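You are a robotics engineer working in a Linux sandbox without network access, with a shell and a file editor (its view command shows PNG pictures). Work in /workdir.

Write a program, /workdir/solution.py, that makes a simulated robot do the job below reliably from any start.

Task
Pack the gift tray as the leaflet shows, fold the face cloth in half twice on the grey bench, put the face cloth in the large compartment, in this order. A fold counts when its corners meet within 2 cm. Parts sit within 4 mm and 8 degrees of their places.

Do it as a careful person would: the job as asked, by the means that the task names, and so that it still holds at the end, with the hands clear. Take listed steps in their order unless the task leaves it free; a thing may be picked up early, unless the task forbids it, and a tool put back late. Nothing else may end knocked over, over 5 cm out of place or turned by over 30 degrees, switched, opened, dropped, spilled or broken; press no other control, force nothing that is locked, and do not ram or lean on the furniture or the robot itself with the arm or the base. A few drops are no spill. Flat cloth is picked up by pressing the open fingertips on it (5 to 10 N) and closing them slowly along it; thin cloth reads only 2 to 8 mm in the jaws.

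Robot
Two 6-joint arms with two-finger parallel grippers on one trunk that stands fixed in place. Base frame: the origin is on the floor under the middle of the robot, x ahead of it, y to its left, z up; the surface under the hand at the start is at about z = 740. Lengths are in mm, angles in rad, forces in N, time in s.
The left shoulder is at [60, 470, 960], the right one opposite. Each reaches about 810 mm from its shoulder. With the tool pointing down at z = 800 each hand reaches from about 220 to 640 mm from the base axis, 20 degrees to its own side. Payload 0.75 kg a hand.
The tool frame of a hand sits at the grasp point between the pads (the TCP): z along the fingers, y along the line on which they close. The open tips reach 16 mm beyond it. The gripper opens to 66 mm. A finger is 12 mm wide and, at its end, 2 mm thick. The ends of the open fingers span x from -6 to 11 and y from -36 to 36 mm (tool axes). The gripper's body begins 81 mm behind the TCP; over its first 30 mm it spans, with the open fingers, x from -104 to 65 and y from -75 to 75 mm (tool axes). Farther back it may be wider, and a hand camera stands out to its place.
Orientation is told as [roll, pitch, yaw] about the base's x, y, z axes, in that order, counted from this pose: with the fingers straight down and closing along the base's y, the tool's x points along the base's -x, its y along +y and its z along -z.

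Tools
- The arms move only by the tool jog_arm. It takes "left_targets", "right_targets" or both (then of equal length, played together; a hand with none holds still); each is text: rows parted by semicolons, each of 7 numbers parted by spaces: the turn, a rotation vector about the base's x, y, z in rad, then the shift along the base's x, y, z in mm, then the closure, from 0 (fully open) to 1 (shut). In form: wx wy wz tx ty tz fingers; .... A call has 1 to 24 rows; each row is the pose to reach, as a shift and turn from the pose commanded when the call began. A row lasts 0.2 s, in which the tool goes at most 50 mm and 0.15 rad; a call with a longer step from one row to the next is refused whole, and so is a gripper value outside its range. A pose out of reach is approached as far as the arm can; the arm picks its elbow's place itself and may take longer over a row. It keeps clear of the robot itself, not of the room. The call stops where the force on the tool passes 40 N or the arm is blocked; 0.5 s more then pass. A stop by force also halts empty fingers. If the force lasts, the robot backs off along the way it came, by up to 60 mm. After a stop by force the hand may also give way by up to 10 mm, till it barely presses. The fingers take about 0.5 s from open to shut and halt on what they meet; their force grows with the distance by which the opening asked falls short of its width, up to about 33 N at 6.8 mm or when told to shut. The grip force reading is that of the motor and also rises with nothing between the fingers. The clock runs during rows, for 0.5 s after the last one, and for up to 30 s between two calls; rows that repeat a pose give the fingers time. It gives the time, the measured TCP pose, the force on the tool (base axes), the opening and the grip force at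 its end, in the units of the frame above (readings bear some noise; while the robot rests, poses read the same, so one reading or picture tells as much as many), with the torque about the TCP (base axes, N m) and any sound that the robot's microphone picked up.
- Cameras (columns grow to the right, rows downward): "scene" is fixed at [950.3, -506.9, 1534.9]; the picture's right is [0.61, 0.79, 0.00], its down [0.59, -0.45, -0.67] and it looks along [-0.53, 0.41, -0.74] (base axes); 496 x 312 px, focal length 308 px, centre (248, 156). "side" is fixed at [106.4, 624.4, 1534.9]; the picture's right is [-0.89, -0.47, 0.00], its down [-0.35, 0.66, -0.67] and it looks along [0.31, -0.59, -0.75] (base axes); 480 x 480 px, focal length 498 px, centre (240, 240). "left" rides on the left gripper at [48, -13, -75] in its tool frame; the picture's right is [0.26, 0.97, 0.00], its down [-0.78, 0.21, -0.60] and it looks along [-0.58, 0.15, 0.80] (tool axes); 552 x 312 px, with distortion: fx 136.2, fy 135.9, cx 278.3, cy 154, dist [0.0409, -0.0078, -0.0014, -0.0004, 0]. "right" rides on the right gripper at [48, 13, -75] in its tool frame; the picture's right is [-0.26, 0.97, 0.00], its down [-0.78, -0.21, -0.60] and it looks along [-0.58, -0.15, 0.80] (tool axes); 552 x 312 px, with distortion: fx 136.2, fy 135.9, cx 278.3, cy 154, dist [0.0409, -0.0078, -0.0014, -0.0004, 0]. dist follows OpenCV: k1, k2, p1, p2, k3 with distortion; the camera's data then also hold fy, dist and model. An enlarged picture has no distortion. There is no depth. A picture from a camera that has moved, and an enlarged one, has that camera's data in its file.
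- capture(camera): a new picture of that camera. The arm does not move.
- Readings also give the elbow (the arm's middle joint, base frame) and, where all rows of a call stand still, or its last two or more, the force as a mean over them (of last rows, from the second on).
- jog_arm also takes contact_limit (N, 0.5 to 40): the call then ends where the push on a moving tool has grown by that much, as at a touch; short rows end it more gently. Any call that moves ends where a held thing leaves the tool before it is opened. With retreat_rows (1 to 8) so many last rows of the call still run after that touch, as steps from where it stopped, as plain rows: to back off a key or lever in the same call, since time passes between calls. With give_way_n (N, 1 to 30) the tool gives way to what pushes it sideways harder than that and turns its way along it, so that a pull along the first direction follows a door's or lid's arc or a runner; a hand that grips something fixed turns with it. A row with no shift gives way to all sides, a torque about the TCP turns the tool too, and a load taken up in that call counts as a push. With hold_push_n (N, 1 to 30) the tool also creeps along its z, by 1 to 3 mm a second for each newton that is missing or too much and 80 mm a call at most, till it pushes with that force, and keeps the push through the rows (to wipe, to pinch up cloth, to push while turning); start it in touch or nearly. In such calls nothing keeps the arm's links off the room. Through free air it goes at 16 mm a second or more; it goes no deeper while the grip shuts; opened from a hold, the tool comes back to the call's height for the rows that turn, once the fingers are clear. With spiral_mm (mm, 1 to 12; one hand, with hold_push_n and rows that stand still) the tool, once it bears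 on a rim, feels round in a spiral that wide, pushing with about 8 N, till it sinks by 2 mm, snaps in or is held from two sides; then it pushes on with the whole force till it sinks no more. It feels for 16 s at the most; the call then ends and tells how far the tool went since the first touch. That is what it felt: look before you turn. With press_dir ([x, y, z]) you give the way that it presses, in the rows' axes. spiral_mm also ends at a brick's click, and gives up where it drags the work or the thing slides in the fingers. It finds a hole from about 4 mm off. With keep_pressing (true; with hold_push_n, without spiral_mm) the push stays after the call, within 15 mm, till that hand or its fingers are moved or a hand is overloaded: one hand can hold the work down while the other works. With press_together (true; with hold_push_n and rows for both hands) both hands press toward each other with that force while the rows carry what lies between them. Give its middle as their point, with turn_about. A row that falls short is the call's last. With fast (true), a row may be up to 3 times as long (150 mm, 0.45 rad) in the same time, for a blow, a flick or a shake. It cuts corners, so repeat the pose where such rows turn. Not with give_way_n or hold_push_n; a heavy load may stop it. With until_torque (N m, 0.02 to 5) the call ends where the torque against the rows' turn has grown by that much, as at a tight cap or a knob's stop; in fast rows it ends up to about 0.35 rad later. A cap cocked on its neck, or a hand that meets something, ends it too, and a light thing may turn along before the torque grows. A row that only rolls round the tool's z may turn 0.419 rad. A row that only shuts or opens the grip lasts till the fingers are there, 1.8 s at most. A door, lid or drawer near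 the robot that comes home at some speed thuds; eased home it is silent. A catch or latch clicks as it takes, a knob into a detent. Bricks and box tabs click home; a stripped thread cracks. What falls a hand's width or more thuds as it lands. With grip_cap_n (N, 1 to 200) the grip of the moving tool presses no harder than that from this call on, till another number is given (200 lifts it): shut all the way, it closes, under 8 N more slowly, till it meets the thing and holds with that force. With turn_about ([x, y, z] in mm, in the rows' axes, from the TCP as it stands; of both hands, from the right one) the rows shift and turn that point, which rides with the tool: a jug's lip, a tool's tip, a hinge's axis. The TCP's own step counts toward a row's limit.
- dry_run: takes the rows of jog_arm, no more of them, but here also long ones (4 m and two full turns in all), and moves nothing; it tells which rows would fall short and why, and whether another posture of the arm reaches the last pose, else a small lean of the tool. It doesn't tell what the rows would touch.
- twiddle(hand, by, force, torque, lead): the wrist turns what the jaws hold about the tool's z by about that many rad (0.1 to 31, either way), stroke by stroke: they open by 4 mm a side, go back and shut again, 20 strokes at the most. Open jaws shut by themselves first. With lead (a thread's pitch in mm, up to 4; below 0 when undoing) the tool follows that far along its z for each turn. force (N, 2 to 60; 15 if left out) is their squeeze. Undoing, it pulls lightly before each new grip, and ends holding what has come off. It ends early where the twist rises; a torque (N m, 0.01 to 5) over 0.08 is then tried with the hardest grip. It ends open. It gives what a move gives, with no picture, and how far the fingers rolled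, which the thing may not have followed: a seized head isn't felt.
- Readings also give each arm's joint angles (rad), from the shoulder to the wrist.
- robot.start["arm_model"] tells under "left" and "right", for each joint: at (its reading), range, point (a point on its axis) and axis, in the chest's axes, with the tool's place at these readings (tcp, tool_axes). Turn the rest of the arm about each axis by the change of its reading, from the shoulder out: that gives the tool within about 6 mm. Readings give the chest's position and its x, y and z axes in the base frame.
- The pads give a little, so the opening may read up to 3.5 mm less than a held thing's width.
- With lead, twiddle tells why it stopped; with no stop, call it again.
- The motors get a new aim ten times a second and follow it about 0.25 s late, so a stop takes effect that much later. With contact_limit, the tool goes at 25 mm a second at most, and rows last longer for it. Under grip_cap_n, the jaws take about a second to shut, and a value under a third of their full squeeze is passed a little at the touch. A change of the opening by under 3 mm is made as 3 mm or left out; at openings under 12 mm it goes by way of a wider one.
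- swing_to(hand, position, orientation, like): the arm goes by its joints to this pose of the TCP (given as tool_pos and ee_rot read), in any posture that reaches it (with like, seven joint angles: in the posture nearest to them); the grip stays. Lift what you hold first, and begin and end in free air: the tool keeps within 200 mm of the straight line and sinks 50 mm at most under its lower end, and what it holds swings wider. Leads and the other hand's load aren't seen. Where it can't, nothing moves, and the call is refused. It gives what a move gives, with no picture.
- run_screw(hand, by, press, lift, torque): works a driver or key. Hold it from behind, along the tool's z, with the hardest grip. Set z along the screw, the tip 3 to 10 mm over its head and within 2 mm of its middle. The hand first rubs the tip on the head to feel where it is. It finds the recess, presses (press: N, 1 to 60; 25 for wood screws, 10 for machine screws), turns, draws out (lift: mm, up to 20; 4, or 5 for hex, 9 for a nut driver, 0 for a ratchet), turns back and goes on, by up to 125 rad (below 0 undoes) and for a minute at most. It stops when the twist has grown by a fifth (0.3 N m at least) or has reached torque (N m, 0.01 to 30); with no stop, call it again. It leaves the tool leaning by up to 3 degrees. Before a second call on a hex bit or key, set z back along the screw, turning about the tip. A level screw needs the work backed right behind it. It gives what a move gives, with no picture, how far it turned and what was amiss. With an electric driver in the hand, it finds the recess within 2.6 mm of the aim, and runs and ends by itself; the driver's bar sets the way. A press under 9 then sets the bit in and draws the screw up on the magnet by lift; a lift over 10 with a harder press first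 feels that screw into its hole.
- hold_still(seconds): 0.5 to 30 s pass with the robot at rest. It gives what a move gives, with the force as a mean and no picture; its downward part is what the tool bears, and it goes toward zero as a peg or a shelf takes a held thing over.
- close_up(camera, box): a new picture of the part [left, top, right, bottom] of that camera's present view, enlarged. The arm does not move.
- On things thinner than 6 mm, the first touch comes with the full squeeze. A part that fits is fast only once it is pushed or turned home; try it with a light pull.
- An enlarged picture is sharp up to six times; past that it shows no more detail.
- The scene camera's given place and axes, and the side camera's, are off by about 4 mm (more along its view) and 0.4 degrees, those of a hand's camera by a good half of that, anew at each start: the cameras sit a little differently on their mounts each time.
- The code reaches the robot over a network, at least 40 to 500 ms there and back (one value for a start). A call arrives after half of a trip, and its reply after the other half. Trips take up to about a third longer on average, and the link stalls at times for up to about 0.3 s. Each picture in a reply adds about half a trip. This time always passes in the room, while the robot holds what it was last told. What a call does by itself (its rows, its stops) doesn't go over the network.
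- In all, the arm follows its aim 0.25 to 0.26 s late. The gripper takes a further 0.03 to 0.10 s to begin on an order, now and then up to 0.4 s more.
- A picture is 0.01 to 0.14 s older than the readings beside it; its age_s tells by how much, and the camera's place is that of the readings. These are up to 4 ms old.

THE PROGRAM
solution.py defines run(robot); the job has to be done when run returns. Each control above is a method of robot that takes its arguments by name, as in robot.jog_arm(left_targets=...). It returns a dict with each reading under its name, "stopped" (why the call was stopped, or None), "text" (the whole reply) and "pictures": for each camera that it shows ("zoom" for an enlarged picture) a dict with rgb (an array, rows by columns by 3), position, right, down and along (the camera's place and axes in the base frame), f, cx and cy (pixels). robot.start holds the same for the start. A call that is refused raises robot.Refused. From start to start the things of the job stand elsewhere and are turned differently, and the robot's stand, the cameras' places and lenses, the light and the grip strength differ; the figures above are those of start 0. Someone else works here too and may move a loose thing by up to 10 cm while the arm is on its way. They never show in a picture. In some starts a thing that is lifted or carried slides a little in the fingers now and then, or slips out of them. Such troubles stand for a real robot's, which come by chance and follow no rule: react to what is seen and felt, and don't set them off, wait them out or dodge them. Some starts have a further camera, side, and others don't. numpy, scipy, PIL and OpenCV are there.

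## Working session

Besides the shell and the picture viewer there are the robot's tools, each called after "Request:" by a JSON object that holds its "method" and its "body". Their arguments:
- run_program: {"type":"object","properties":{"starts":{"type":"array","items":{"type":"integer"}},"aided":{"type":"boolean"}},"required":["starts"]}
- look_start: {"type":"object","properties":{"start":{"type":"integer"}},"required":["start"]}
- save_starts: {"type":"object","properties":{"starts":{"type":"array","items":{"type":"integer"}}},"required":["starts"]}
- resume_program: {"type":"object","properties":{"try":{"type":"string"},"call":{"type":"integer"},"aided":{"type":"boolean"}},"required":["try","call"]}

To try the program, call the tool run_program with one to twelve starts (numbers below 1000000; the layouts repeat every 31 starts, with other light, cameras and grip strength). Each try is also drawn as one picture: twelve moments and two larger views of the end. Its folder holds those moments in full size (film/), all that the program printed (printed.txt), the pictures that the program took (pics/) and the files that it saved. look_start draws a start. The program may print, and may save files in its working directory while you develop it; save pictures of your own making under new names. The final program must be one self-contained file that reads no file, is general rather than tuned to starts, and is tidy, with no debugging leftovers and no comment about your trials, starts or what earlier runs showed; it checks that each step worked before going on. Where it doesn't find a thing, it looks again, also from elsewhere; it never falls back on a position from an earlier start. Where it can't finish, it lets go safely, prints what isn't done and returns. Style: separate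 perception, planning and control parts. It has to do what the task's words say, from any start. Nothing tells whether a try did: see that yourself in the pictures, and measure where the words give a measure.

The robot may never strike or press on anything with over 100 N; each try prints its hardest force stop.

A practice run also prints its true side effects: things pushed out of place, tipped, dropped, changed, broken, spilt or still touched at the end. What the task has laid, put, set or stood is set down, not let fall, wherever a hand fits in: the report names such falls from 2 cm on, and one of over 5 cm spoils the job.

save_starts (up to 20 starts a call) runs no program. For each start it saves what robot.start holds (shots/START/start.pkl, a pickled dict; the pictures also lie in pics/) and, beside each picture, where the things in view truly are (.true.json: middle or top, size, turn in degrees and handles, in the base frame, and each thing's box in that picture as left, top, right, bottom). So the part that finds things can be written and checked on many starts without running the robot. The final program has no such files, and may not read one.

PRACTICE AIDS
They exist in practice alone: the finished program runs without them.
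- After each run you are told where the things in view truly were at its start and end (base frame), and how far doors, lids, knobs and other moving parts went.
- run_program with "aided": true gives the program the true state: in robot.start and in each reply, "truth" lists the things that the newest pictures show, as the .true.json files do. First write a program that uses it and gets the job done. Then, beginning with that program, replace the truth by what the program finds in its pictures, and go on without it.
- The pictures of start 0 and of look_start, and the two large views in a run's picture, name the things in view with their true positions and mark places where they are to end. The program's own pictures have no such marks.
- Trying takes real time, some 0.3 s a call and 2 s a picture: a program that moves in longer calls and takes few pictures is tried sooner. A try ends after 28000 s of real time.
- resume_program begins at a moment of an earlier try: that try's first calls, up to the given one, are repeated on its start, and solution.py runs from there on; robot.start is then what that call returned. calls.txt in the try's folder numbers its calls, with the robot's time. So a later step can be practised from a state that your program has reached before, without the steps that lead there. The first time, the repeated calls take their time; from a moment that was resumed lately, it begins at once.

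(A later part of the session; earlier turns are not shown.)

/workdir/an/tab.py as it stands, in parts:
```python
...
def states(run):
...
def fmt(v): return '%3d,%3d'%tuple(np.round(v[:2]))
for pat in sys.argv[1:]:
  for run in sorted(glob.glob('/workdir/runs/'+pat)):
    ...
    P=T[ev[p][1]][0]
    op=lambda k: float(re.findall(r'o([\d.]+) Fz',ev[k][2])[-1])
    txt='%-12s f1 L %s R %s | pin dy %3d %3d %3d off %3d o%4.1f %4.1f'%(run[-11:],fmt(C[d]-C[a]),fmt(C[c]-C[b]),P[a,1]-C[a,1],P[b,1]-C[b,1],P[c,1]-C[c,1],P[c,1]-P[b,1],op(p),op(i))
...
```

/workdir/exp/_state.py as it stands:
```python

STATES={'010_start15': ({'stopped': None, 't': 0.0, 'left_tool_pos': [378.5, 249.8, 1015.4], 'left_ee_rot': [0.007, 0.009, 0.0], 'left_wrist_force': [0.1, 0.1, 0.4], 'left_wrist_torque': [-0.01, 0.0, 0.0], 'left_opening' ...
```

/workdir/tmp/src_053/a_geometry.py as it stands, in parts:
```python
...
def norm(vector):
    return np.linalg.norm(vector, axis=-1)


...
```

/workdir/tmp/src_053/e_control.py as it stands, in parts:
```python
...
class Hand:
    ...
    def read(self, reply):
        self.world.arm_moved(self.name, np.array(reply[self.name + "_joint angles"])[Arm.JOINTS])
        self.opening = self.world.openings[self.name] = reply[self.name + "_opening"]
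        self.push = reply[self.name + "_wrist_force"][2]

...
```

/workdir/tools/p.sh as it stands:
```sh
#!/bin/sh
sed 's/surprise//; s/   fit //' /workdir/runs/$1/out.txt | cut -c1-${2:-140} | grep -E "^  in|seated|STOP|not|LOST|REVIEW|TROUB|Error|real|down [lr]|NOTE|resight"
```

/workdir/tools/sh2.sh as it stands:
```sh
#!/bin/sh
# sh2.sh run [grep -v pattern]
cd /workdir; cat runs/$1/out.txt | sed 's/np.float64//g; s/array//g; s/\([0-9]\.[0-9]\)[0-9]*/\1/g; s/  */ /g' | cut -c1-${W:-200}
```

View /workdir/tmp/m.png

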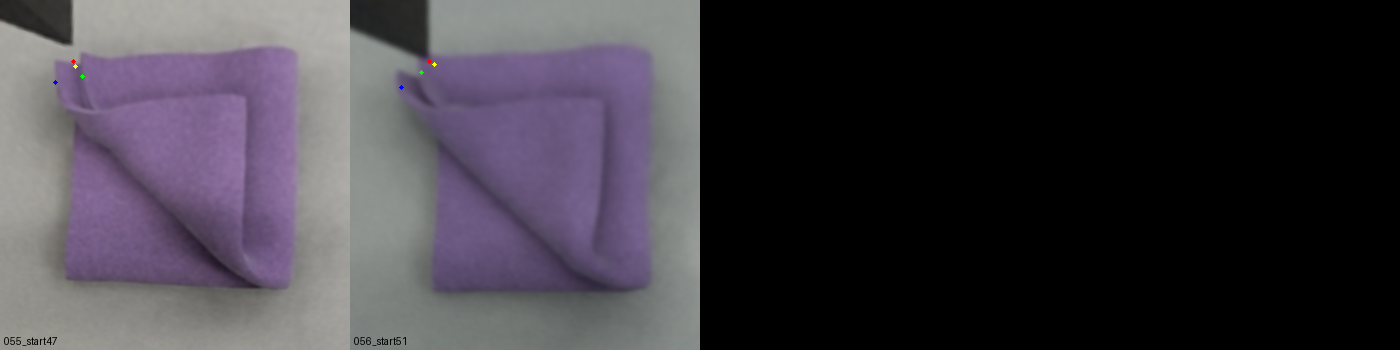

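```bash
cd /workdir && grep -H "^real" runs/054*/out.txt | cut -c6-60 | tr '\n' ' '; python3 - <<'EOF'
import sys; sys.argv=['x']
exec(open('/workdir/an/tab.py').read().split("for pat in")[0])
for run in sorted(glob.glob('/workdir/runs/05[24]*')+glob.glob('/workdir/runs/04[5-8]*')):
    T,ev=states(run); tags=[e[0] for e in ev]
    if 'arc' not in tags: continue
    i=tags.index('arc')
    if 'STATE1' not in tags[:i] or tags[i+1]!='arc': continue
    s1=max(k for k in range(i) if tags[k]=='STATE1'); p=max(k for k in range(i) if tags[k]=='pinched'); C=T[ev[s1][1]][0]
    L=np.argsort(C[:,1]); r=L[:2][np.argsort(C[L[:2],2])]; l=L[2:][np.argsort(C[L[2:],2])]; a,d,b,c=l[0],l[1],r[0],r[1]
    hand=lambda k:np.array([float(x) for x in re.findall(r'r \[([^\]]*)\]',ev[k][2])[-1].split()])
    op=lambda k: float(re.findall(r'o([\d.]+) Fz',ev[k][2])[-1])
    e=i+1; f=[k for k in range(e,len(tags)) if tags[k]=='STATE2'][0]; H=hand(e); E=T[ev[e][1]][0]; F=T[ev[f][1]][0]
    way=(C[a]-C[b])[:2]; way/=np.linalg.norm(way); R=np.array([[way[1],-way[0]],way])
    q=lambda v:'%4d,%3d'%tuple(np.round(R@v[:2]))
    print(run[-11:],'o %4.1f'%op(e),'pinch-c1',q(hand(p)-C[b]),'inhand c1',q(E[b]-H),'z%3d'%(E[b,2]-740),'c2',q(E[c]-H),'z%3d'%(E[c,2]-740),'| final c1',q(F[b]-H),'z%3d'%(F[b,2]-740),'c2',q(F[c]-H),'c0',q(F[a]-H),'lean %.2f'%np.linalg.norm(T[ev[e][1]][1]['right_ee_rot'][:2]))
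EOF
```

```text
054_start32/out.txt:real 800 sim 656 054_start34/out.txt:real 1237 sim 1085 054_start35/out.txt:real 832 sim 602 054_start36/out.txt:real 651 sim 533 054_start38/out.txt:real 1157 sim 826 054_start40/out.txt:real 450 sim 265 054_start42/out.txt:real 814 sim 706 054_start47/out.txt:real 732 sim 564 054_start49/out.txt:real 834 sim 691 054_start50/out.txt:real 678 sim 519 054_start51/out.txt:real 717 sim 608 054_start61/out.txt:real 759 sim 613 045_start14 o  4.4 pinch-c1  -62, 10 inhand c1   38,-51 z 85 c2   75, 18 z 98 | final c1   76, 59 z 22 c2   73, 81 c0   69, 65 lean 0.10
046_start14 o  6.8 pinch-c1  -52, 17 inhand c1   46,-29 z 96 c2   69, 28 z 86 | final c1   62, 67 z 24 c2   76, 70 c0   63, 63 lean 0.15
047_start14 o 10.2 pinch-c1  -67, 21 inhand c1   57,-39 z101 c2   74,-13 z117 | final c1   74, 81 z 22 c2   76, 94 c0   72, 76 lean 0.17
048_start14 o 10.5 pinch-c1  -66, 15 inhand c1   55,-21 z 53 c2   76, -1 z 49 | final c1   74, 29 z 25 c2   77, 38 c0   71, 31 lean 0.28
052_start10 o  6.9 pinch-c1  -61, 16 inhand c1   48,-30 z 41 c2   64, 28 z 43 | final c1   63, 27 z 28 c2   70, 39 c0   72, 35 lean 0.10
052_start12 o  6.8 pinch-c1  -61, 17 inhand c1   51,-30 z 29 c2   75, 18 z 48 | final c1   65, 30 z 26 c2   77, 37 c0   71, 27 lean 0.11
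052_start13 o  6.5 pinch-c1  -55, 11 inhand c1   36,-18 z 48 c2   57, 29 z 42 | final c1   55, 35 z 21 c2   61, 41 c0   60, 31 lean 0.07
052_start16 o  6.6 pinch-c1  -43, 19 inhand c1    8,-38 z 45 c2   45, 33 z 30 | final c1   60, 13 z 28 c2   45, 38 c0   55, 26 lean 0.05
052_start17 o  7.0 pinch-c1  -62, 17 inhand c1   50,-23 z 47 c2   55, 25 z 32 | final c1   61, 20 z 30 c2   55, 32 c0   66, 34 lean 0.04
052_start19 o  7.0 pinch-c1  -48, 15 inhand c1   36, -1 z 58 c2   52, 35 z 29 | final c1   65, 15 z 21 c2   54, 40 c0   62, 31 lean 0.07
052_start20 o  4.6 pinch-c1  -60, 12 inhand c1   10,-25 z 45 c2   71,  3 z 47 | final c1   55, 18 z 23 c2   79, 30 c0   65, 24 lean 0.03
052_start25 o  7.3 pinch-c1  -58, 15 inhand c1   43,-34 z 36 c2   56, 17 z 58 | final c1   61, 40 z 21 c2   65, 48 c0   63, 29 lean 0.40
052_start30 o  7.2 pinch-c1  -48, 15 inhand c1   36,  8 z 38 c2   42, 26 z 44 | final c1   38, 23 z 26 c2   52, 42 c0   61, 28 lean 0.13
054_start32 o  4.4 pinch-c1  -62,  8 inhand c1   48,  8 z 38 c2   50, 22 z 36 | final c1   54, 11 z 27 c2   56, 27 c0   64, 26 lean 0.13
054_start34 o  7.1 pinch-c1  -67, 10 inhand c1   48,-16 z 47 c2   57,  8 z 51 | final c1   64, 39 z 25 c2   59, 51 c0   63, 39 lean 0.42
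054_start35 o  6.5 pinch-c1  -67, 12 inhand c1   53, 10 z 44 c2   69, 26 z 24 | final c1   66, 20 z 23 c2   69, 30 c0   68, 31 lean 0.08
054_start36 o  4.0 pinch-c1  -66,  7 inhand c1   62,  7 z 39 c2   70, 18 z 22 | final c1   66, 13 z 26 c2   71, 20 c0   70, 27 lean 0.01
054_start38 o 10.2 pinch-c1  -61,  6 inhand c1   44,  3 z 56 c2   50, 20 z 48 | final c1   59, 33 z 23 c2   52, 44 c0   54, 48 lean 0.13
054_start42 o  7.0 pinch-c1  -68, 12 inhand c1   44,-20 z 54 c2   64, 30 z 31 | final c1   68, 27 z 24 c2   64, 38 c0   69, 33 lean 0.17
054_start47 o  4.2 pinch-c1  -62, 13 inhand c1   46, 12 z 32 c2   49, 26 z 30 | final c1   51, 14 z 23 c2   52, 30 c0   61, 33 lean 0.13
054_start49 o  6.4 pinch-c1  -71, -2 inhand c1   56,  8 z 33 c2   49, 23 z 27 | final c1   60,  8 z 29 c2   54, 25 c0   68, 35 lean 0.02
054_start50 o  8.4 pinch-c1  -69,  9 inhand c1   56,  4 z 53 c2   62, 20 z 50 | final c1   64, 30 z 25 c2   63, 42 c0   66, 37 lean 0.03
054_start51 o  4.3 pinch-c1  -76,  3 inhand c1   65,  8 z 31 c2   62, 24 z 25 | final c1   68,  7 z 30 c2   62, 26 c0   70, 26 lean 0.12
054_start61 o  9.3 pinch-c1  -63,  7 inhand c1   50, -7 z 58 c2   54, 16 z 49 | final c1   67, 32 z 21 c2   55, 43 c0   66, 41 lean 0.10
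```

```bash
cd /workdir && tools/p.sh 054_start34 170 | grep -v "^  down" | head -60; W=150 tools/sh2.sh 054_start34 | sed -n '/^STATE1/,$p' | grep -v "^ fit\|^CHECK\|^ pose\|^ line\|^ box" | sed 's/| [lr] \[ *\(29[0-9]\|30[0-9]\)[^|]*//g' | head -40
```

```text
STOP 73 stopped in row 3 (right hand): the force on the tool changed by as much as was asked; the commanded pose now lies on the row's line, as far along as the tool got
  in [-0.44  0.8  -2.26  0.01 -0.    0.01] 3.7
  in: tipped [-0.    0.05] [0. 0.]
  in [ 0.43  0.6  -0.05  0.    0.01 -0.01] 2.7
seated soap dish [-1.05  0.02] 0.5 rises [ 1.62 -1.15] raw [[-1.5, -0.6, 1.7, np.float64(0.02)], [-0.4, -0.5, 1.6, np.float64(0.01)]]
  in [ 0.01  0.44 -0.52  0.    0.   -0.01] 2.9
seated slatted rack [-0.4  -1.04] -0.3 rises [1.21 0.89] raw [[-0.2, -1.3, 0.5, np.float64(0.0)], [-0.3, -1.4, 0.8, np.float64(0.02)]]
seated guest soap [-0.88 -1.8 ] -0.2 rises [1.6  1.61] raw [[-0.0, -2.0, -0.5, np.float64(0.01)], [-1.7, -1.5, -0.6, np.float64(0.0)]]
  in [ 0.95  0.46 -0.08 -0.    0.01  0.  ] 2.8
seated tea light [-0.45 -1.04] -0.2 rises [0.7 0.7] raw [[-0.8, -0.8, 1.2, np.float64(0.03)], [-0.9, -0.7, 0.0, np.float64(0.01)]]
  in [ 0.59 -0.75 -0.71  0.   -0.   -0.  ] 3.5
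seated tea light [-0.67 -0.33] -0.1 rises [-0.68 -0.68] raw [[-1.4, -0.3, 1.0, np.float64(0.02)], [-0.6, 0.5, -2.7, np.float64(0.05)]]
seated guest soap [-0.71 -1.84] -0.2 rises [0.95 0.94] raw [[-0.0, -1.7, -0.7, np.float64(0.01)], [-1.5, -1.6, -0.9, np.float64(0.0)]]
seated tea light [-0.5  -1.13] -0.0 rises [0.95 0.95] raw [[-0.7, -1.0, 1.2, np.float64(0.03)], [-1.0, -0.9, -0.2, np.float64(0.01)]]
seated tea light [-0.76 -0.08] -0.0 rises [-0.32 -0.32] raw [[-1.4, 0.1, 1.2, np.float64(0.02)], [-0.6, 0.6, -2.6, np.float64(0.06)]]
STOP 400 stopped in row 4 (right hand): the held thing left the tool; the commanded pose is now the measured one
REVIEW FAILED guest soap
LOST guest soap [ 510.15 -367.22  859.38    3.1    -0.03    0.11] 66.0
REVIEW FAILED tea light
LOST tea light [ 587.96 -369.94  834.87    3.1    -0.02    0.09] 66.0
REVIEW FAILED tea light
LOST tea light [ 433.33 -360.99  834.38    3.12   -0.01    0.1 ] 66.0
STOP 520 stopped in row 5 (right hand): the force on the tool passed its limit at 56 N (the readings are from after the stop); the commanded pose is now the measured one
LOST guest soap [ 367.75 -232.49  840.27   -0.04    0.02   -0.01] 66.0
STOP 532 stopped in row 11 (right hand): the force on the tool passed its limit at 47 N (the readings are from after the stop); the commanded pose is now the measured one
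LOST guest soap [ 371.45 -231.77  837.36   -0.      0.02   -0.01] 66.0
STOP 545 stopped in row 5 (right hand): the force on the tool passed its limit at 59 N (the readings are from after the stop); the commanded pose is now the measured one
LOST guest soap [ 331.7  -237.49  839.57    0.03    0.02   -0.03] 66.0
STOP 559 stopped in row 5 (right hand): the force on the tool passed its limit at 51 N (the readings are from after the stop); the commanded pose is now the measured one
LOST guest soap [ 367.91 -223.7   840.21   -0.03    0.03    0.  ] 66.0
STOP 594 stopped in row 5 (right hand): the force on the tool passed its limit at 59 N (the readings are from after the stop); the commanded pose is now the measured one
LOST guest soap [ 364.91 -214.94  835.98    0.04    0.02   -0.02] 66.0
STOP 607 stopped in row 5 (right hand): the force on the tool passed its limit at 55 N (the readings are from after the stop); the commanded pose is now the measured one
LOST guest soap [ 362.67 -237.19  837.53    0.01   -0.25   -0.  ] 66.0
STOP 618 stopped in row 10 (right hand): the force on the tool passed its limit at 47 N (the readings are from after the stop); the commanded pose is now the measured one
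LOST guest soap [ 346.39 -225.79  840.03   -0.02    0.33   -0.04] 66.0
TROUBLE the guest soap is not in its place
real 1237 sim 1085
STATE1 n389 t633 [[411, 178, 744], [399, -97, 743], [397, -90, 752], [407, 175, 755]] 0.5 759.0 | r [337.5 17.7 991.5] o66.0 Fz-6
 first [331.6 -99.9] 86.3
 first [331.6 -99.9] 86.3
down n398 t644 [[411, 178, 744], [399, -97, 743], [397, -90, 753], [407, 175, 755]] 0.5 759.0 | r [333.4 -86.2 745.4] o46.2 Fz6
down n399 t645 [[411, 178, 744], [399, -97, 743], [397, -90, 753], [407, 175, 755]] 0.5 759.0 | r [333.7 -85.2 745.7] o46.2 Fz19
STOP 400 stopped in row 4 (right hand): the held thing left the tool; the commanded pose is now the measured one
pinched n401 t648 [[411, 170, 744], [391, -107, 743], [393, -100, 758], [406, 167, 755]] 0.4 761.0 | r [332.9 -83.7 743.2] o8.3 Fz4
arc n402 t652 [[412, 165, 744], [376, 10, 846], [399, 40, 869], [407, 162, 754]] 0.2 870.0 | r [338. 48. 849.7] o7.8 Fz1
 last [348.4 164.6]
arc n404 t656 [412, 165, 744] rel [[-5, -4, 11], [-17, -55, 43], [-7, -31, 47]] 0.2 791.0 SPREAD 58 | r [347.3 128.4 766.9] o7.1 Fz4
open n405 t658 [411, 165, 744] rel [[-4, -4, 11], [-4, 5, 32], [-2, -8, 39]] 0.2 801.0 SPREAD 13 | r [347.8 139.9 770.1] o29.9 Fz1
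free n406 t660 [412, 165, 744] rel [[-4, -3, 5], [-4, 12, 11], [1, 0, 21]] 0.2 779.0 SPREAD 15 | r [344.9 139.4 825.7] o29.9 Fz-1
STATE2 n411 t672 [412, 165, 744] rel [[-4, -3, 5], [-4, 12, 11], [1, 0, 21]] 0.2 779.0 SPREAD 15 
hover n414 t677 [412, 165, 744] rel [[-4, -3, 5], [-4, 12, 11], [1, 0, 21]] 0.2 779.0 SPREAD 15 | r [344.1 39.7 769.7] o57.6 Fz5
under n415 t679 [411, 171, 743] rel [[-4, -2, 6], [-4, 13, 12], [1, 1, 22]] 0.2 778.0 SPREAD 15 | r [346.8 69.9 761.9] o57.5 Fz5
scooped n417 t683 [409, 186, 744] rel [[-3, -2, 5], [-4, 13, 11], [2, -4, 21]] 0.2 782.0 SPREAD 18 | r [345.7 79.2 751. ] o8.2 Fz8
stow n419 t690 [512, 60, 743] rel [[-3, -3, 6], [-9, 9, 12], [2, -5, 21]] 0.2 789.0 SPREAD 18 | r [473.1 -61.9 765.6] o7.8 Fz-5
stow n420 t692 [536, -80, 743] rel [[-3, -3, 6], [-7, 10, 9], [2, -2, 21]] 0.2 831.0 SPREAD 15 | r [ 477.1 -183.4 808.9] o7.8 Fz-4
stow n421 t695 [539, -180, 748] rel [[-3, -1, 6], [-7, 9, 12], [3, -5, 20]] 0.2 797.0 SPREAD 17 | r [ 476.4 -294.2 774.2] o7.8 Fz3
free n423 t699 [539, -180, 748] rel [[-3, -2, 5], [-7, 9, 12], [4, -5, 20]] 0.2 781.0 SPREAD 18 | r [ 471.9 -315.2 859.1] o32.0 Fz-5
STATE2 n427 t704 [539, -180, 748] rel [[-3, -2, 5], [-7, 9, 12], [4, -5, 20]] 0.2 781.0 SPREAD 18 | r [ 463.9 -257.5 989.9] o66.0 Fz-4
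REVIEW FAILED guest soap
LOST guest soap [ 510.1 -367.2 859.3 3.1 -0.0 0.1] 66.0
REVIEW FAILED tea light
LOST tea light [ 587.9 -369.9 834.8 3.1 -0.0 0.0] 66.0
REVIEW FAILED tea light
LOST tea light [ 433.3 -360.9 834.3 3.1 -0.0 0.1 ] 66.0
 cloth beside 0 593
STOP 520 stopped in row 5 (right hand): the force on the tool passed its limit at 56 N (the readings are from after the stop); the commanded pose is n
LOST guest soap [ 367.7 -232.4 840.2 -0.0 0.0 -0.0] 66.0
STOP 532 stopped in row 11 (right hand): the force on the tool passed its limit at 47 N (the readings are from after the stop); the commanded pose is 
LOST guest soap [ 371.4 -231.7 837.3 -0. 0.0 -0.0] 66.0
STOP 545 stopped in row 5 (right hand): the force on the tool passed its limit at 59 N (the readings are from after the stop); the commanded pose is n
LOST guest soap [ 331.7 -237.4 839.5 0.0 0.0 -0.0] 66.0
STOP 559 stopped in row 5 (right hand): the force on the tool passed its limit at 51 N (the readings are from after the stop); the commanded pose is n
LOST guest soap [ 367.9 -223.7 840.2 -0.0 0.0 0. ] 66.0
 cloth beside 0 868
STOP 594 stopped in row 5 (right hand): the force on the tool passed its limit at 59 N (the readings are from after the stop); the commanded pose is n
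LOST guest soap [ 364.9 -214.9 835.9 0.0 0.0 -0.0] 66.0
STOP 607 stopped in row 5 (right hand): the force on the tool passed its limit at 55 N (the readings are from after the stop); the commanded pose is n
```

```bash
cd /workdir && W=170 tools/sh2.sh 054_start34 | sed -n '/^free n423/,$p' | grep -v "^ line\|^ box" | head -24; grep -n "def update_at" -A22 src/c_perception.py; grep -n "^def sightings" -A48 src/c_perception.py
```

```text
free n423 t699 [539, -180, 748] rel [[-3, -2, 5], [-7, 9, 12], [4, -5, 20]] 0.2 781.0 SPREAD 18 | r [ 471.9 -315.2 859.1] o32.0 Fz-5
 fit n425 right [' tray'] q=[0.3] surprise 42 err [ 0.2 -5.2 0.2]
 fit n425 right [' tray'] q=[0.2] surprise 0 err [65.2 -0.3 0. ]
STATE2 n427 t704 [539, -180, 748] rel [[-3, -2, 5], [-7, 9, 12], [4, -5, 20]] 0.2 781.0 SPREAD 18 | r [ 463.9 -257.5 989.9] o66.0 Fz-4
 fit n431 right [' tray'] q=[0.5] surprise 21 err [ 0.1 -5.2 0.2]
 fit n431 right [' tray'] q=[0.7] surprise 44 err [ 92.3 -11. -0. ]
 fit n433 right [' soap', ' tray'] q=[0.2 0.0] surprise 3 err [185.2 -99.4 -0.4] err [ 91.8 -14.9 -0.1]
 fit n433 right [' soap', ' tray'] q=[0.5 0.0] surprise 12 err [191.2 -90.8 -17.7] err [ 91.3 -12.8 -0. ]
 fit n434 right [' tray'] q=[0.2] surprise 103 err [85. -2.3 -0.1]
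 fit n434 right [' tray'] q=[0.3] surprise 6 err [59. 4.6 -0. ]
REVIEW FAILED guest soap
LOST guest soap [ 510.1 -367.2 859.3 3.1 -0.0 0.1] 66.0
 fit n465 right ['light', ' tray'] q=[0.0 0.0] surprise 4 err [258.7 -24.4 0.4] err [ 95.5 -13.3 -0. ]
 fit n465 right ['light', ' tray'] q=[0.2 0.0] surprise 6 err [245.9 -22.6 2.6] err [ 94.5 -11.7 -0. ]
 fit n466 right [' tray'] q=[0.1] surprise 17 err [ 95.1 -10.9 -0. ]
 fit n466 right [' tray'] q=[0.1] surprise 5 err [54.6 -6.9 -0. ]
REVIEW FAILED tea light
LOST tea light [ 587.9 -369.9 834.8 3.1 -0.0 0.0] 66.0
 fit n471 right ['light'] q=[0.2] surprise 0 err [245.3 -19.9 -4. ]
 fit n471 right ['light'] q=[0.] surprise 0 err [337.8 80.3 -4. ]
 fit n473 right ['light'] q=[0.0] surprise 0 err [263.5 -19.6 -4. ]
 fit n473 right ['light'] q=[0.] surprise 0 err [363.8 -57.2 -4. ]
 fit n473 right ['light'] q=[0.] surprise 0 err [358.7 -64.8 8. ]
 fit n486 right ['light', ' tray'] q=[0.1 0.0] surprise 2 err [104.2 -19.3 -0. ] err [ 92.7 -12.1 -0. ]
458:    def update_at(self, view, thing, place, yaw, level=True):
459-        """Updates with a thing that was sighted, moved or not: level on the bench, or else lying on something."""
460-        before = (thing.base, self.belief.mean.copy(), self.belief.spread.copy())
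461-        period = 2 * np.pi if thing.shape is TRAY else np.pi
462-        turned = 0.0 if thing.shape is LIGHT else wrap(yaw - yaw_of(thing.base), period)
463-        guess = self.belief.mean.copy()
464-        guess[self.belief.blocks[thing]] = [*apply(inverse(thing.base), np.array([*place, BENCH]))[:2], 0, 0, 0, turned]
465-        reach, least = (14, 0.62) if thing.shape is TRAY else (8, 0.5)
466-        if level and abs(thing.base[2, 3] - BENCH) < 1 and self.update(view, [thing], reach, guess, least):
467-            return True
468-        if level:
469-            self.lay(thing, place, yaw, 20)
470-        else:
471-            eye, spot = self.camera(view)[:3, 3], np.array([*place, BENCH + thing.shape.size[2] / 2])
472-            spot += (eye - spot) * 12 / (eye[2] - spot[2])
473-            self.put(thing, level_frame(*spot[:2], BENCH + 12, yaw), [12, 12, 9, 0.2, 0.2, 0.25])
474-        if self.update(view, [thing], reach, least=least):
475-            return True
476-        thing.base, self.belief.mean, self.belief.spread = before
477-        return False
478-
479-    def outline_points(self, thing):
480-        half = thing.shape.size / 2
83:def sightings(view, camera, shape, low, high, count=3):
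84-    """Places in an area that look like the shape, as (score, place, yaw), the likeliest first."""
85-    margin = shape.size[0] / 2 + 25
86-    plan = Plan(np.asarray(low) - margin, np.asarray(high) + margin, 5.0 if shape is TRAY else 2.5)
87-    z = BENCH + shape.size[2] * (1.0 if shape is LIGHT else 0.5)
88-    seen = (plan.drawn(view, camera, view.robot, z) < 0.5).astype(np.float32)
89-    mask = (plan.drawn(view, camera, view.coloured(shape.colours), z) > 0.5).astype(np.float32)
90-    if shape is not TRAY:
91-        mask = cv2.morphologyEx(mask, cv2.MORPH_CLOSE, plan.disc(17))
92-
93-    def share(stencil):
94-        kernel = (stencil / stencil.sum()).astype(np.float32)
95-        visible, coloured = (cv2.filter2D(image, -1, kernel, borderType=cv2.BORDER_CONSTANT)
96-                             for image in (seen, mask * seen))
97-        return (coloured + 0.15 * (1 - visible)) / (visible + 0.3 * (1 - visible))
98-
99-    yaws = [0.0] if shape is LIGHT else np.radians(np.arange(0, 360 if shape is TRAY else 180, 7.5))
100-    scores = [np.mean([share(inside) - share(outside) for inside, outside in stencils(shape, yaw, plan.cell)], axis=0)
101-              for yaw in yaws]
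102-    best, which = np.max(scores, axis=0), np.argmax(scores, axis=0)
103-    best[~((plan.places >= low) & (plan.places <= high)).all(axis=2)] = 0
104-    result = []
105-    while len(result) < count and best.max() > 0.42:
106-        peak = np.unravel_index(best.argmax(), best.shape)
107-        result.append((best[peak], plan.places[peak], yaws[which[peak]]))
108-        best[norm(plan.places - plan.places[peak]) < 0.45 * (shape.size[0] + shape.size[1])] = 0
109-    return result
110-
111-
112-def covered_bench(world, views, plan, colours):
113-    """Mask of the cells that show one of the colours in some view and bare bench in none."""
114-    result = np.zeros(plan.places.shape[:2], bool)
115-    for z in (BENCH + 3, BENCH + 22):
116-        taken, bare = np.zeros_like(result), np.zeros_like(result)
117-        for view in views:
118-            camera = world.camera(view)
119-            shown = plan.drawn(view, camera, view.coloured(colours), z)
120-            taken |= shown > 0.5
121-            bare |= (shown < 0.5) & (plan.drawn(view, camera, view.robot, z) < 0.5)
122-        result |= taken & ~bare
123-    return cv2.morphologyEx(result.astype(np.uint8), cv2.MORPH_OPEN, plan.disc(12)) > 0
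124-
125-
126-def cloth_around(view, camera, place):
127-    """The places round the given one at which the cloth shows, and how far within its outline they lie."""
128-    plan = Plan(place - 110, place + 110, 2.0)
129-    mask = (plan.drawn(view, camera, view.coloured(["purple"]), BENCH + 12) > 0.5).astype(np.uint8)
130-    mask = cv2.morphologyEx(mask, cv2.MORPH_OPEN, plan.disc(8)) > 0
131-    return plan.places[mask], plan.cell * ndimage.distance_transform_edt(mask)[mask]
```

```bash
cd /workdir && tools/p.sh 054_start38 170 | grep -v "^  down" | head -90 | cut -c1-130
```

```text
STOP 68 stopped in row 2 (right hand): the force on the tool changed by as much as was asked; the commanded pose now lies on the r
  in [ 3.22  2.89 -5.42  0.    0.02  0.  ] 0.4
  in: tipped [-0.    0.01] [0. 0.]
  in [-0.04  0.92 -0.76  0.01  0.    0.  ] 5.1
seated soap dish [-1.25  0.5 ] -0.1 rises [ 1.35 -0.29] raw [[-1.3, -0.1, 2.4, np.float64(0.02)], [-0.2, -0.5, 2.5, np.float64(0.0
  in [ 0.9   1.48 -0.2   0.   -0.   -0.  ] 4.1
seated slatted rack [-2.46 -0.69] 0.1 rises [1.26 1.28] raw [[-2.1, -0.9, -0.1, np.float64(0.0)], [-2.1, -1.2, 1.5, np.float64(0.0
  in [-0.35  0.47 -1.22  0.    0.01 -0.  ] 3.3
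seated slatted rack [-1.44  0.78] -0.1 rises [0.9  0.82] raw [[-1.2, 0.6, -0.1, np.float64(0.0)], [-0.8, 0.2, 1.9, np.float64(0.01
seated guest soap [-0.8   0.96] -0.0 rises [2.17 2.03] raw [[0.2, 0.4, -1.1, np.float64(0.03)], [-1.9, 1.1, -0.2, np.float64(0.02)
  in [-0.09  0.7  -0.49  0.01 -0.01  0.  ] 9.7
seated tea light [-1.1   0.52] 0.1 rises [-0.34 -0.34] raw [[-1.7, 0.5, 0.7, np.float64(0.02)], [0.1, 0.7, 0.0, np.float64(0.04)]]
NOTE 279 left hand out of reach, approached as far as the arm can: row 16 (row 16: joint 2 at its end (1 is at the shoulder); shor
LOST tea light [299.63 -65.35 796.14  -1.41  -0.02   0.06] 36.7
STOP 281 stopped in row 1 (left hand): the force on the tool changed by as much as was asked; the commanded pose now lies on the r
  in [-0.93  0.86 -0.74  0.    0.    0.  ] 3.4
seated tea light [-0.81 -0.5 ] 0.2 rises [-0.62 -0.62] raw [[-1.6, -0.7, 0.3, np.float64(0.03)], [0.4, -0.0, -0.1, np.float64(0.04
seated guest soap [-0.8   0.82] 0.0 rises [1.82 1.64] raw [[0.0, 0.6, -1.0, np.float64(0.02)], [-1.7, 0.7, -0.1, np.float64(0.02)]
seated tea light [-1.03  0.41] 0.1 rises [0.06 0.06] raw [[-1.2, 0.1, -0.3, np.float64(0.01)], [0.1, 0.7, 0.2, np.float64(0.04)]]
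seated tea light [-0.75 -0.64] 0.2 rises [-0.59 -0.59] raw [[-1.5, -0.7, 0.1, np.float64(0.03)], [0.4, -0.3, -0.4, np.float64(0.05
NOTE 440 right hand out of reach, approached as far as the arm can: row 9 (row 9: joint 6 at its end (1 is at the shoulder); short
NOTE 501 right hand out of reach, approached as far as the arm can: row 7 (row 7: joint 6 at its end (1 is at the shoulder); short
seated guest soap [-0.8   0.64] 0.0 rises [1.97 1.81] raw [[-0.0, 0.4, -0.8, np.float64(0.02)], [-1.7, 0.5, 0.1, np.float64(0.01)]
seated tea light [-1.31  0.38] -0.1 rises [0.68 0.68] raw [[-1.2, 0.1, -0.3, np.float64(0.01)], [-0.7, 0.0, 1.6, np.float64(0.01)]
seated tea light [-0.66 -0.69] 0.2 rises [-0.42 -0.42] raw [[-1.3, -1.0, 0.6, np.float64(0.02)], [0.6, -0.2, -0.2, np.float64(0.05
real 1157 sim 826
```

```bash
cd /workdir && ls runs/054_start34/f4[23]*; python3 tools/mont.py 2 420 runs/054_start34/f425* runs/054_start34/f431*; for s in 32 35 36 38 42 47 49 50 51 61; do sed -n '/^stow/,$p' runs/054_start$s/out.txt | grep "fit.*\[' tray'\]" | cut -c8-80 | tr '\n' '|'; echo; done; sed -n '225,457p' src/c_perception.py
```

```text
runs/054_start34/f425_170.jpg
runs/054_start34/f425_171.jpg
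runs/054_start34/f431_172.jpg
runs/054_start34/f431_173.jpg
runs/054_start34/f433_174.jpg
runs/054_start34/f433_175.jpg
runs/054_start34/f434_176.jpg
runs/054_start34/f434_177.jpg
n387 right [' tray'] q=[0.93] surprise 0 err [ 1.6 -2.6  0. ]|n393 right [' tray'] q=[0.9] surprise 2 err [ 1.6 -2.6  0. ]|
n412 right [' tray'] q=[0.91] surprise 0 err [-0.1 -3.1 -0. ]|n418 right [' tray'] q=[0.94] surprise 1 err [-0.1 -3.1 -0. ]|
n377 right [' tray'] q=[0.54] surprise 36 err [1.6 2.8 0.3]|n377 right [' tray'] q=[0.17] surprise 0 err [67.8  7.8  0. ]|n383 right [' tray'] q=[0.91] surprise 0 err [1.6 2.8 0.3]|
n571 right [' tray'] q=[0.99] surprise 0 err [ 1.9 -6.8  0.1]|n577 right [' tray'] q=[0.9] surprise 1 err [ 1.9 -6.8  0.2]|
n464 right [' tray'] q=[0.49] surprise 19 err [0.  1.2 0.2]|n464 right [' tray'] q=[0.4] surprise 54 err [99.9  1.5 -0. ]|n470 right [' tray'] q=[0.91] surprise 0 err [-0.1  1.2  0.2]|
n370 right [' tray'] q=[0.88] surprise 0 err [ 3.8 -1.9  0.3]|n376 right [' tray'] q=[0.92] surprise 1 err [ 3.8 -1.9  0.3]|
n434 right [' tray'] q=[0.9] surprise 0 err [ 0.4 -4.1  0.1]|n440 right [' tray'] q=[0.9] surprise 1 err [ 0.4 -4.2  0.1]|
n371 right [' tray'] q=[0.93] surprise 0 err [-1.3 -2.6  0.2]|n377 right [' tray'] q=[0.93] surprise 1 err [-1.3 -2.6  0.2]|
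n397 right [' tray'] q=[0.52] surprise 32 err [-4.8 -2.9 -0. ]|n397 right [' tray'] q=[0.09] surprise 0 err [-11.2   1.8  -0. ]|n403 right [' tray'] q=[0.91] surprise 1 err [-4.9 -3.  -0. ]|
n402 right [' tray'] q=[0.41] surprise 33 err [ 4.1 -3.9  0.2]|n402 right [' tray'] q=[0.48] surprise 46 err [102.8  25.2  -0. ]|n408 right [' tray'] q=[0.11] surprise 32 err [ 4.  -3.9  0.2]|n408 right [' tray'] q=[0.24] surprise 0 err [71.1 -1.6  0. ]|
    fine = slopes @ np.arange(-2.75, 3, 0.5) / slopes.sum(axis=1)
    return np.where(steps[rows, best] > 0.07, middles[best] + fine, np.nan)


def top_face(view, shape, to_camera, margin):
    """A plan of the shape's top face with a margin round it, and the redness that the view shows on it."""
    half = shape.size[:2] / 2 + margin
    plan = Plan(-half, half + 0.1, 0.5)
    redness = (view.log - view.white) @ np.array([1, -1, 0], np.float32)
    return plan, np.nan_to_num(plan.drawn(view, inverse(to_camera), redness, shape.size[2]))


def find_pattern(view, thing, to_camera):
    """Points of the thing's top face and the pixels at which its pattern shows them, once along each picture axis."""
    plan, face = top_face(view, thing.shape, to_camera, 16)
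    match, pattern = max(((cv2.minMaxLoc(cv2.matchTemplate(face, pattern, cv2.TM_CCOEFF_NORMED)), pattern)
                          for pattern in (thing.pattern, thing.pattern[::-1, ::-1].copy())), key=lambda pair: pair[0][1])
    warp = np.array([[1, 0, match[3][0]], [0, 1, match[3][1]], [0, 0, 1]], np.float32)
    try:
        likeness, warp = cv2.findTransformECC(pattern, face, warp, cv2.MOTION_HOMOGRAPHY, (3, 40, 1e-4), None, 5)
    except cv2.error:
        return None
    if likeness < 0.85:
        return None
    size = np.array(pattern.shape[::-1]) - 1
    cells = block(*np.linspace((0, 0), size, 4).T, [0])[:, :2]
    seen = plan.low + plan.cell * cv2.perspectiveTransform(cells[None], warp)[0]
    points, seen = (np.c_[flat, np.full(len(flat), thing.shape.size[2])] for flat in (plan.cell * (cells - size / 2), seen))
    return points.repeat(2, axis=0), view.pixels(apply(to_camera, seen)).repeat(2, axis=0), np.tile(np.eye(2), (len(seen), 1))


class Belief:
    """A Gaussian over named blocks of small corrections."""

    def __init__(self):
        self.blocks, self.mean, self.spread = {}, np.zeros(0), np.zeros((0, 0))

    def fade(self, name, keep, deviations):
        """Keeps a share of what is known of a block and adds fresh doubt."""
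        if name not in self.blocks:
            self.blocks[name] = len(self.mean) + np.arange(len(deviations))
            self.mean = np.pad(self.mean, (0, len(deviations)))
            self.spread = np.pad(self.spread, (0, len(deviations)))
        index = self.blocks[name]
        self.mean[index] *= keep
        self.spread[index] *= keep
        self.spread[:, index] *= keep
        self.spread[index, index] += np.square(deviations)


class Thing:
    """A thing's place: in the base frame, or in the tool's frame of the hand that holds it.

    sunk is how deep it sits in something else; contents gives the places, in its frame, of the things in it.
    pattern is the look of its top face, taken from a view in which the share clarity of its outline was found.
    """

    def __init__(self, shape):
        self.shape, self.base, self.holder = shape, None, None
        self.sunk, self.contents = 0.0, {}
        self.pattern, self.clarity = None, 0.0


Fit = namedtuple("Fit", "mean spread shares")


class World:
    """What is known of the arms' errors and the things' places, and its upkeep from pictures."""

    JOINT_ERROR = np.radians([1.2, 1.0, 1.2, 3.0, 2.0, 2.0])
    JOINT_PLAY = np.radians([0.08, 0.08, 0.1, 0.2, 0.2, 0.2])
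    MOUNT_ERROR = [2.5, 2.5, 2.5, 0.003, 0.003, 0.003]

    def __init__(self, start):
        self.arms = {hand: Arm(start["arm_model"][hand], np.array(start["chest position"])) for hand in HANDS}
        self.joints = {hand: np.array(start[hand + "_joint angles"])[Arm.JOINTS] for hand in HANDS}
        self.openings = {hand: start[hand + "_opening"] for hand in HANDS}
        self.mounts = {hand: inverse(self.arms[hand].tool_at(self.joints[hand]))
                       @ camera_frame(start["pictures"][hand]) for hand in HANDS}
        self.belief = Belief()
        self.belief.fade("scene", 0, [4, 4, 6, 0.007, 0.007, 0.007])
        for hand in HANDS:
            self.belief.fade((hand, "joints"), 0, self.JOINT_ERROR)
            self.belief.fade((hand, "play"), 0, self.JOINT_PLAY)
            self.belief.fade((hand, "mount"), 0, self.MOUNT_ERROR)

    def part(self, name, mean=None):
        return (self.belief.mean if mean is None else mean)[self.belief.blocks[name]]

    def joint_offsets(self, hand, mean=None):
        return self.part((hand, "joints"), mean) + self.part((hand, "play"), mean)

    def arm_moved(self, hand, joints):
        """Takes a new reading; joints that have moved may sit differently in their play."""
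        moved = norm(joints - self.joints[hand])
        keep = np.exp(-moved / 0.25)
        self.belief.fade((hand, "play"), keep, self.JOINT_PLAY * np.sqrt(1 - keep ** 2))
        self.belief.fade((hand, "joints"), 1, np.full(6, 0.0012 * np.sqrt(moved)))
        self.joints[hand] = joints

    def tool(self, hand):
        return self.arms[hand].tool_at(self.joints[hand] + self.joint_offsets(hand))

    def camera(self, view, mean=None):
        if view.camera not in HANDS:
            return view.read_frame @ nudge(self.part(view.camera, mean))
        arm = self.arms[view.camera]
        error = arm.tool_at(view.joints + self.joint_offsets(view.camera, mean)) @ inverse(arm.tool_at(view.joints))
        return error @ view.read_frame @ nudge(self.part((view.camera, "mount"), mean))

    def place_of(self, thing):
        own = thing.base @ nudge(self.part(thing))
        return self.tool(thing.holder) @ own if thing.holder else own

    def put(self, thing, base, deviations, holder=None, sunk=0.0):
        thing.base, thing.holder, thing.sunk = base, holder, sunk
        self.belief.fade(thing, 0, deviations)

    def lay(self, thing, place, yaw, doubt, z=BENCH):
        """Notes that the thing lies level at about this place."""
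        self.put(thing, level_frame(*place, z, yaw), [doubt, doubt, 0.2, 0.002, 0.002, min(doubt / 60, 0.3)])

    def jostled(self, thing):
        """Notes that the thing may have been pushed a little."""
        self.belief.fade(thing, 1, [2.5, 2.5, 0, 0, 0, 0.012])

    def to_camera(self, view, things, mean):
        """Each thing's frame in the camera's axes."""
        from_base = inverse(self.camera(view, mean))
        result = []
        for thing in things:
            own = np.eye(4) if thing.shape is FINGERS else thing.base @ nudge(self.part(thing, mean))
            if thing.holder or thing.shape is FINGERS:
                result.append(inverse(self.mounts[view.camera] @ nudge(self.part((view.camera, "mount"), mean))) @ own)
            else:
                result.append(from_base @ own)
        return result

    def fit(self, view, things, reach, guess=None, by_pattern=True):
        """Fits the things, given from front to back, to the picture: by their patterns, or else by their outlines.

        Returns the new mean and spread and, for each thing, the share of its outline that was found.
        """
        names = [(view.camera, kind) for kind in ("joints", "play", "mount")] if view.camera in HANDS else [view.camera]
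        index = np.concatenate([self.belief.blocks[name] for name in names + things if name in self.belief.blocks])
        prior = np.linalg.inv(self.belief.spread)
        mean = self.belief.mean.copy() if guess is None else guess
        for within in (reach, *np.geomspace(reach, 1.0, int(2 * np.log(reach)) + 2), 0.5):
            edges = self.edges(view, things, mean, within, by_pattern)
            found = np.concatenate([~np.isnan(edge[3]) for edge in edges])
            doubt, wide = (np.concatenate([edge[k] for edge in edges]) for k in (4, 5))
            misses = self.misses(view, things, edges, mean)
            slopes = np.zeros((len(misses), len(mean)))
            for k in index:
                slopes[:, k] = (self.misses(view, things, edges, mean + 1e-5 * np.eye(len(mean))[k]) - misses) / 1e-5
            step = np.zeros(len(mean))
            for scale in np.maximum([wide, wide / 2, wide / 3, wide / 4], 0.7):
                weights = found / (1 + ((misses + slopes @ step) / scale) ** 2) ** 2 / doubt ** 2
                information = prior + slopes.T * weights @ slopes
                step = np.linalg.solve(information, prior @ (self.belief.mean - mean) - slopes.T @ (weights * misses))
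            mean = mean + step
        close = np.split(found & (abs(misses + slopes @ step) < 1.5), np.cumsum([len(e[0]) for e in edges])[:-1])
        return Fit(mean, np.linalg.inv(information), [part.sum() / max(len(part), 25) for part in close])

    def edges(self, view, things, mean, reach, by_pattern):
        """For each thing: its points, their pixels and directions, the offsets found along these, doubts and reaches."""
        result, screens = [], []
        if view.camera in HANDS and things[0].shape is not FINGERS:
            to_camera = self.to_camera(view, [Thing(FINGERS)], mean)[0]
            screens = [flat_outline(piece, to_camera)[1] for piece in finger_pieces(view.opening)]
        for thing, to_camera in zip(things, self.to_camera(view, things, mean)):
            screens += [flat_outline(other.shape.body, to_camera @ place)[1] for other, place in thing.contents.items()]
            marks = by_pattern and thing.pattern is not None and find_pattern(view, thing, to_camera)
            points, pixels, normals = marks or visible_rims(view, thing, to_camera, screens)
            scale = view.focal / apply(to_camera, points)[:, 2]
            wide = np.clip(reach * scale, 2.5, 45)
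            offsets = np.zeros(len(points))
            if len(points) and not marks:
                offsets = find_edges(view, thing.shape, pixels, normals, wide)
            doubt = np.hypot(0.35, 0.2 * scale) * np.sqrt(1 + len(points) / 12)
            result.append((points, pixels, normals, offsets, doubt, wide))
            if thing.shape is not FINGERS:
                screens.append(flat_outline(thing.shape.body, to_camera)[1])
        return result

    def misses(self, view, things, edges, mean):
        return np.concatenate([((view.pixels(apply(to_camera, points)) - pixels) * normals).sum(axis=1)
                               - np.nan_to_num(offsets) for to_camera, (points, pixels, normals, offsets, *_)
                               in zip(self.to_camera(view, things, mean), edges)])

    def sound_fit(self, view, things, reach, guess=None, least=0.5, by_pattern=True):
        """The fit, if it finds that share of every thing within reach and is believable; else None.

        The rack may fit better a slat farther on.
        """
        fit = self.fit(view, things, reach, guess, by_pattern)
        if things[0].shape is RACK and 0.3 < fit.shares[0] < 0.8:
            pitch = SLAT_PITCH * np.eye(len(fit.mean))[self.belief.blocks[things[0]][0]]
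            for other in [self.fit(view, things, reach, fit.mean + side * pitch) for side in (1, -1)]:
                fit = other if other.shares[0] > fit.shares[0] + 0.08 else fit
        change = fit.mean - self.belief.mean
        return fit if min(fit.shares) >= least and change @ np.linalg.solve(self.belief.spread, change) < 60 else None

    def adopt(self, fit):
        if fit:
            self.belief.mean, self.belief.spread = fit.mean, (fit.spread + fit.spread.T) / 2
        return bool(fit)

    def update(self, view, things, reach, guess=None, least=0.5):
        """Takes the picture in, if it fits. The soap's pattern is learnt from the clearest view of its outline."""
        first = things[0]
        if first.shape is SOAP and not first.holder and first.clarity < 0.9:
            fit = self.sound_fit(view, things, reach, guess, max(0.85, first.clarity) if first.clarity else least, False)
            if self.adopt(fit):
                first.pattern = top_face(view, first.shape, self.to_camera(view, [first], fit.mean)[0], -3.5)[1]
                first.clarity = fit.shares[0]
            if fit or not first.clarity:
                return bool(fit)
        return self.adopt(self.sound_fit(view, things, reach, guess, least))

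    def remeasure(self, view, things, base, doubts, least=0.5, **setting):
        """Measures the first thing anew, from a supposed place and with the least of the doubts that lets it fit well."""
        best = None
        for deviations in doubts:
            self.put(things[0], base, deviations, **setting)
            fit = self.sound_fit(view, things, 3.5 + deviations[0], least=least)
            if fit and (not best or fit.shares[0] > best.shares[0] + 0.12):
                best = fit
            if best and best.shares[0] > 0.8:
                break
        self.put(things[0], base, doubts[0], **setting)
        return self.adopt(best)
```

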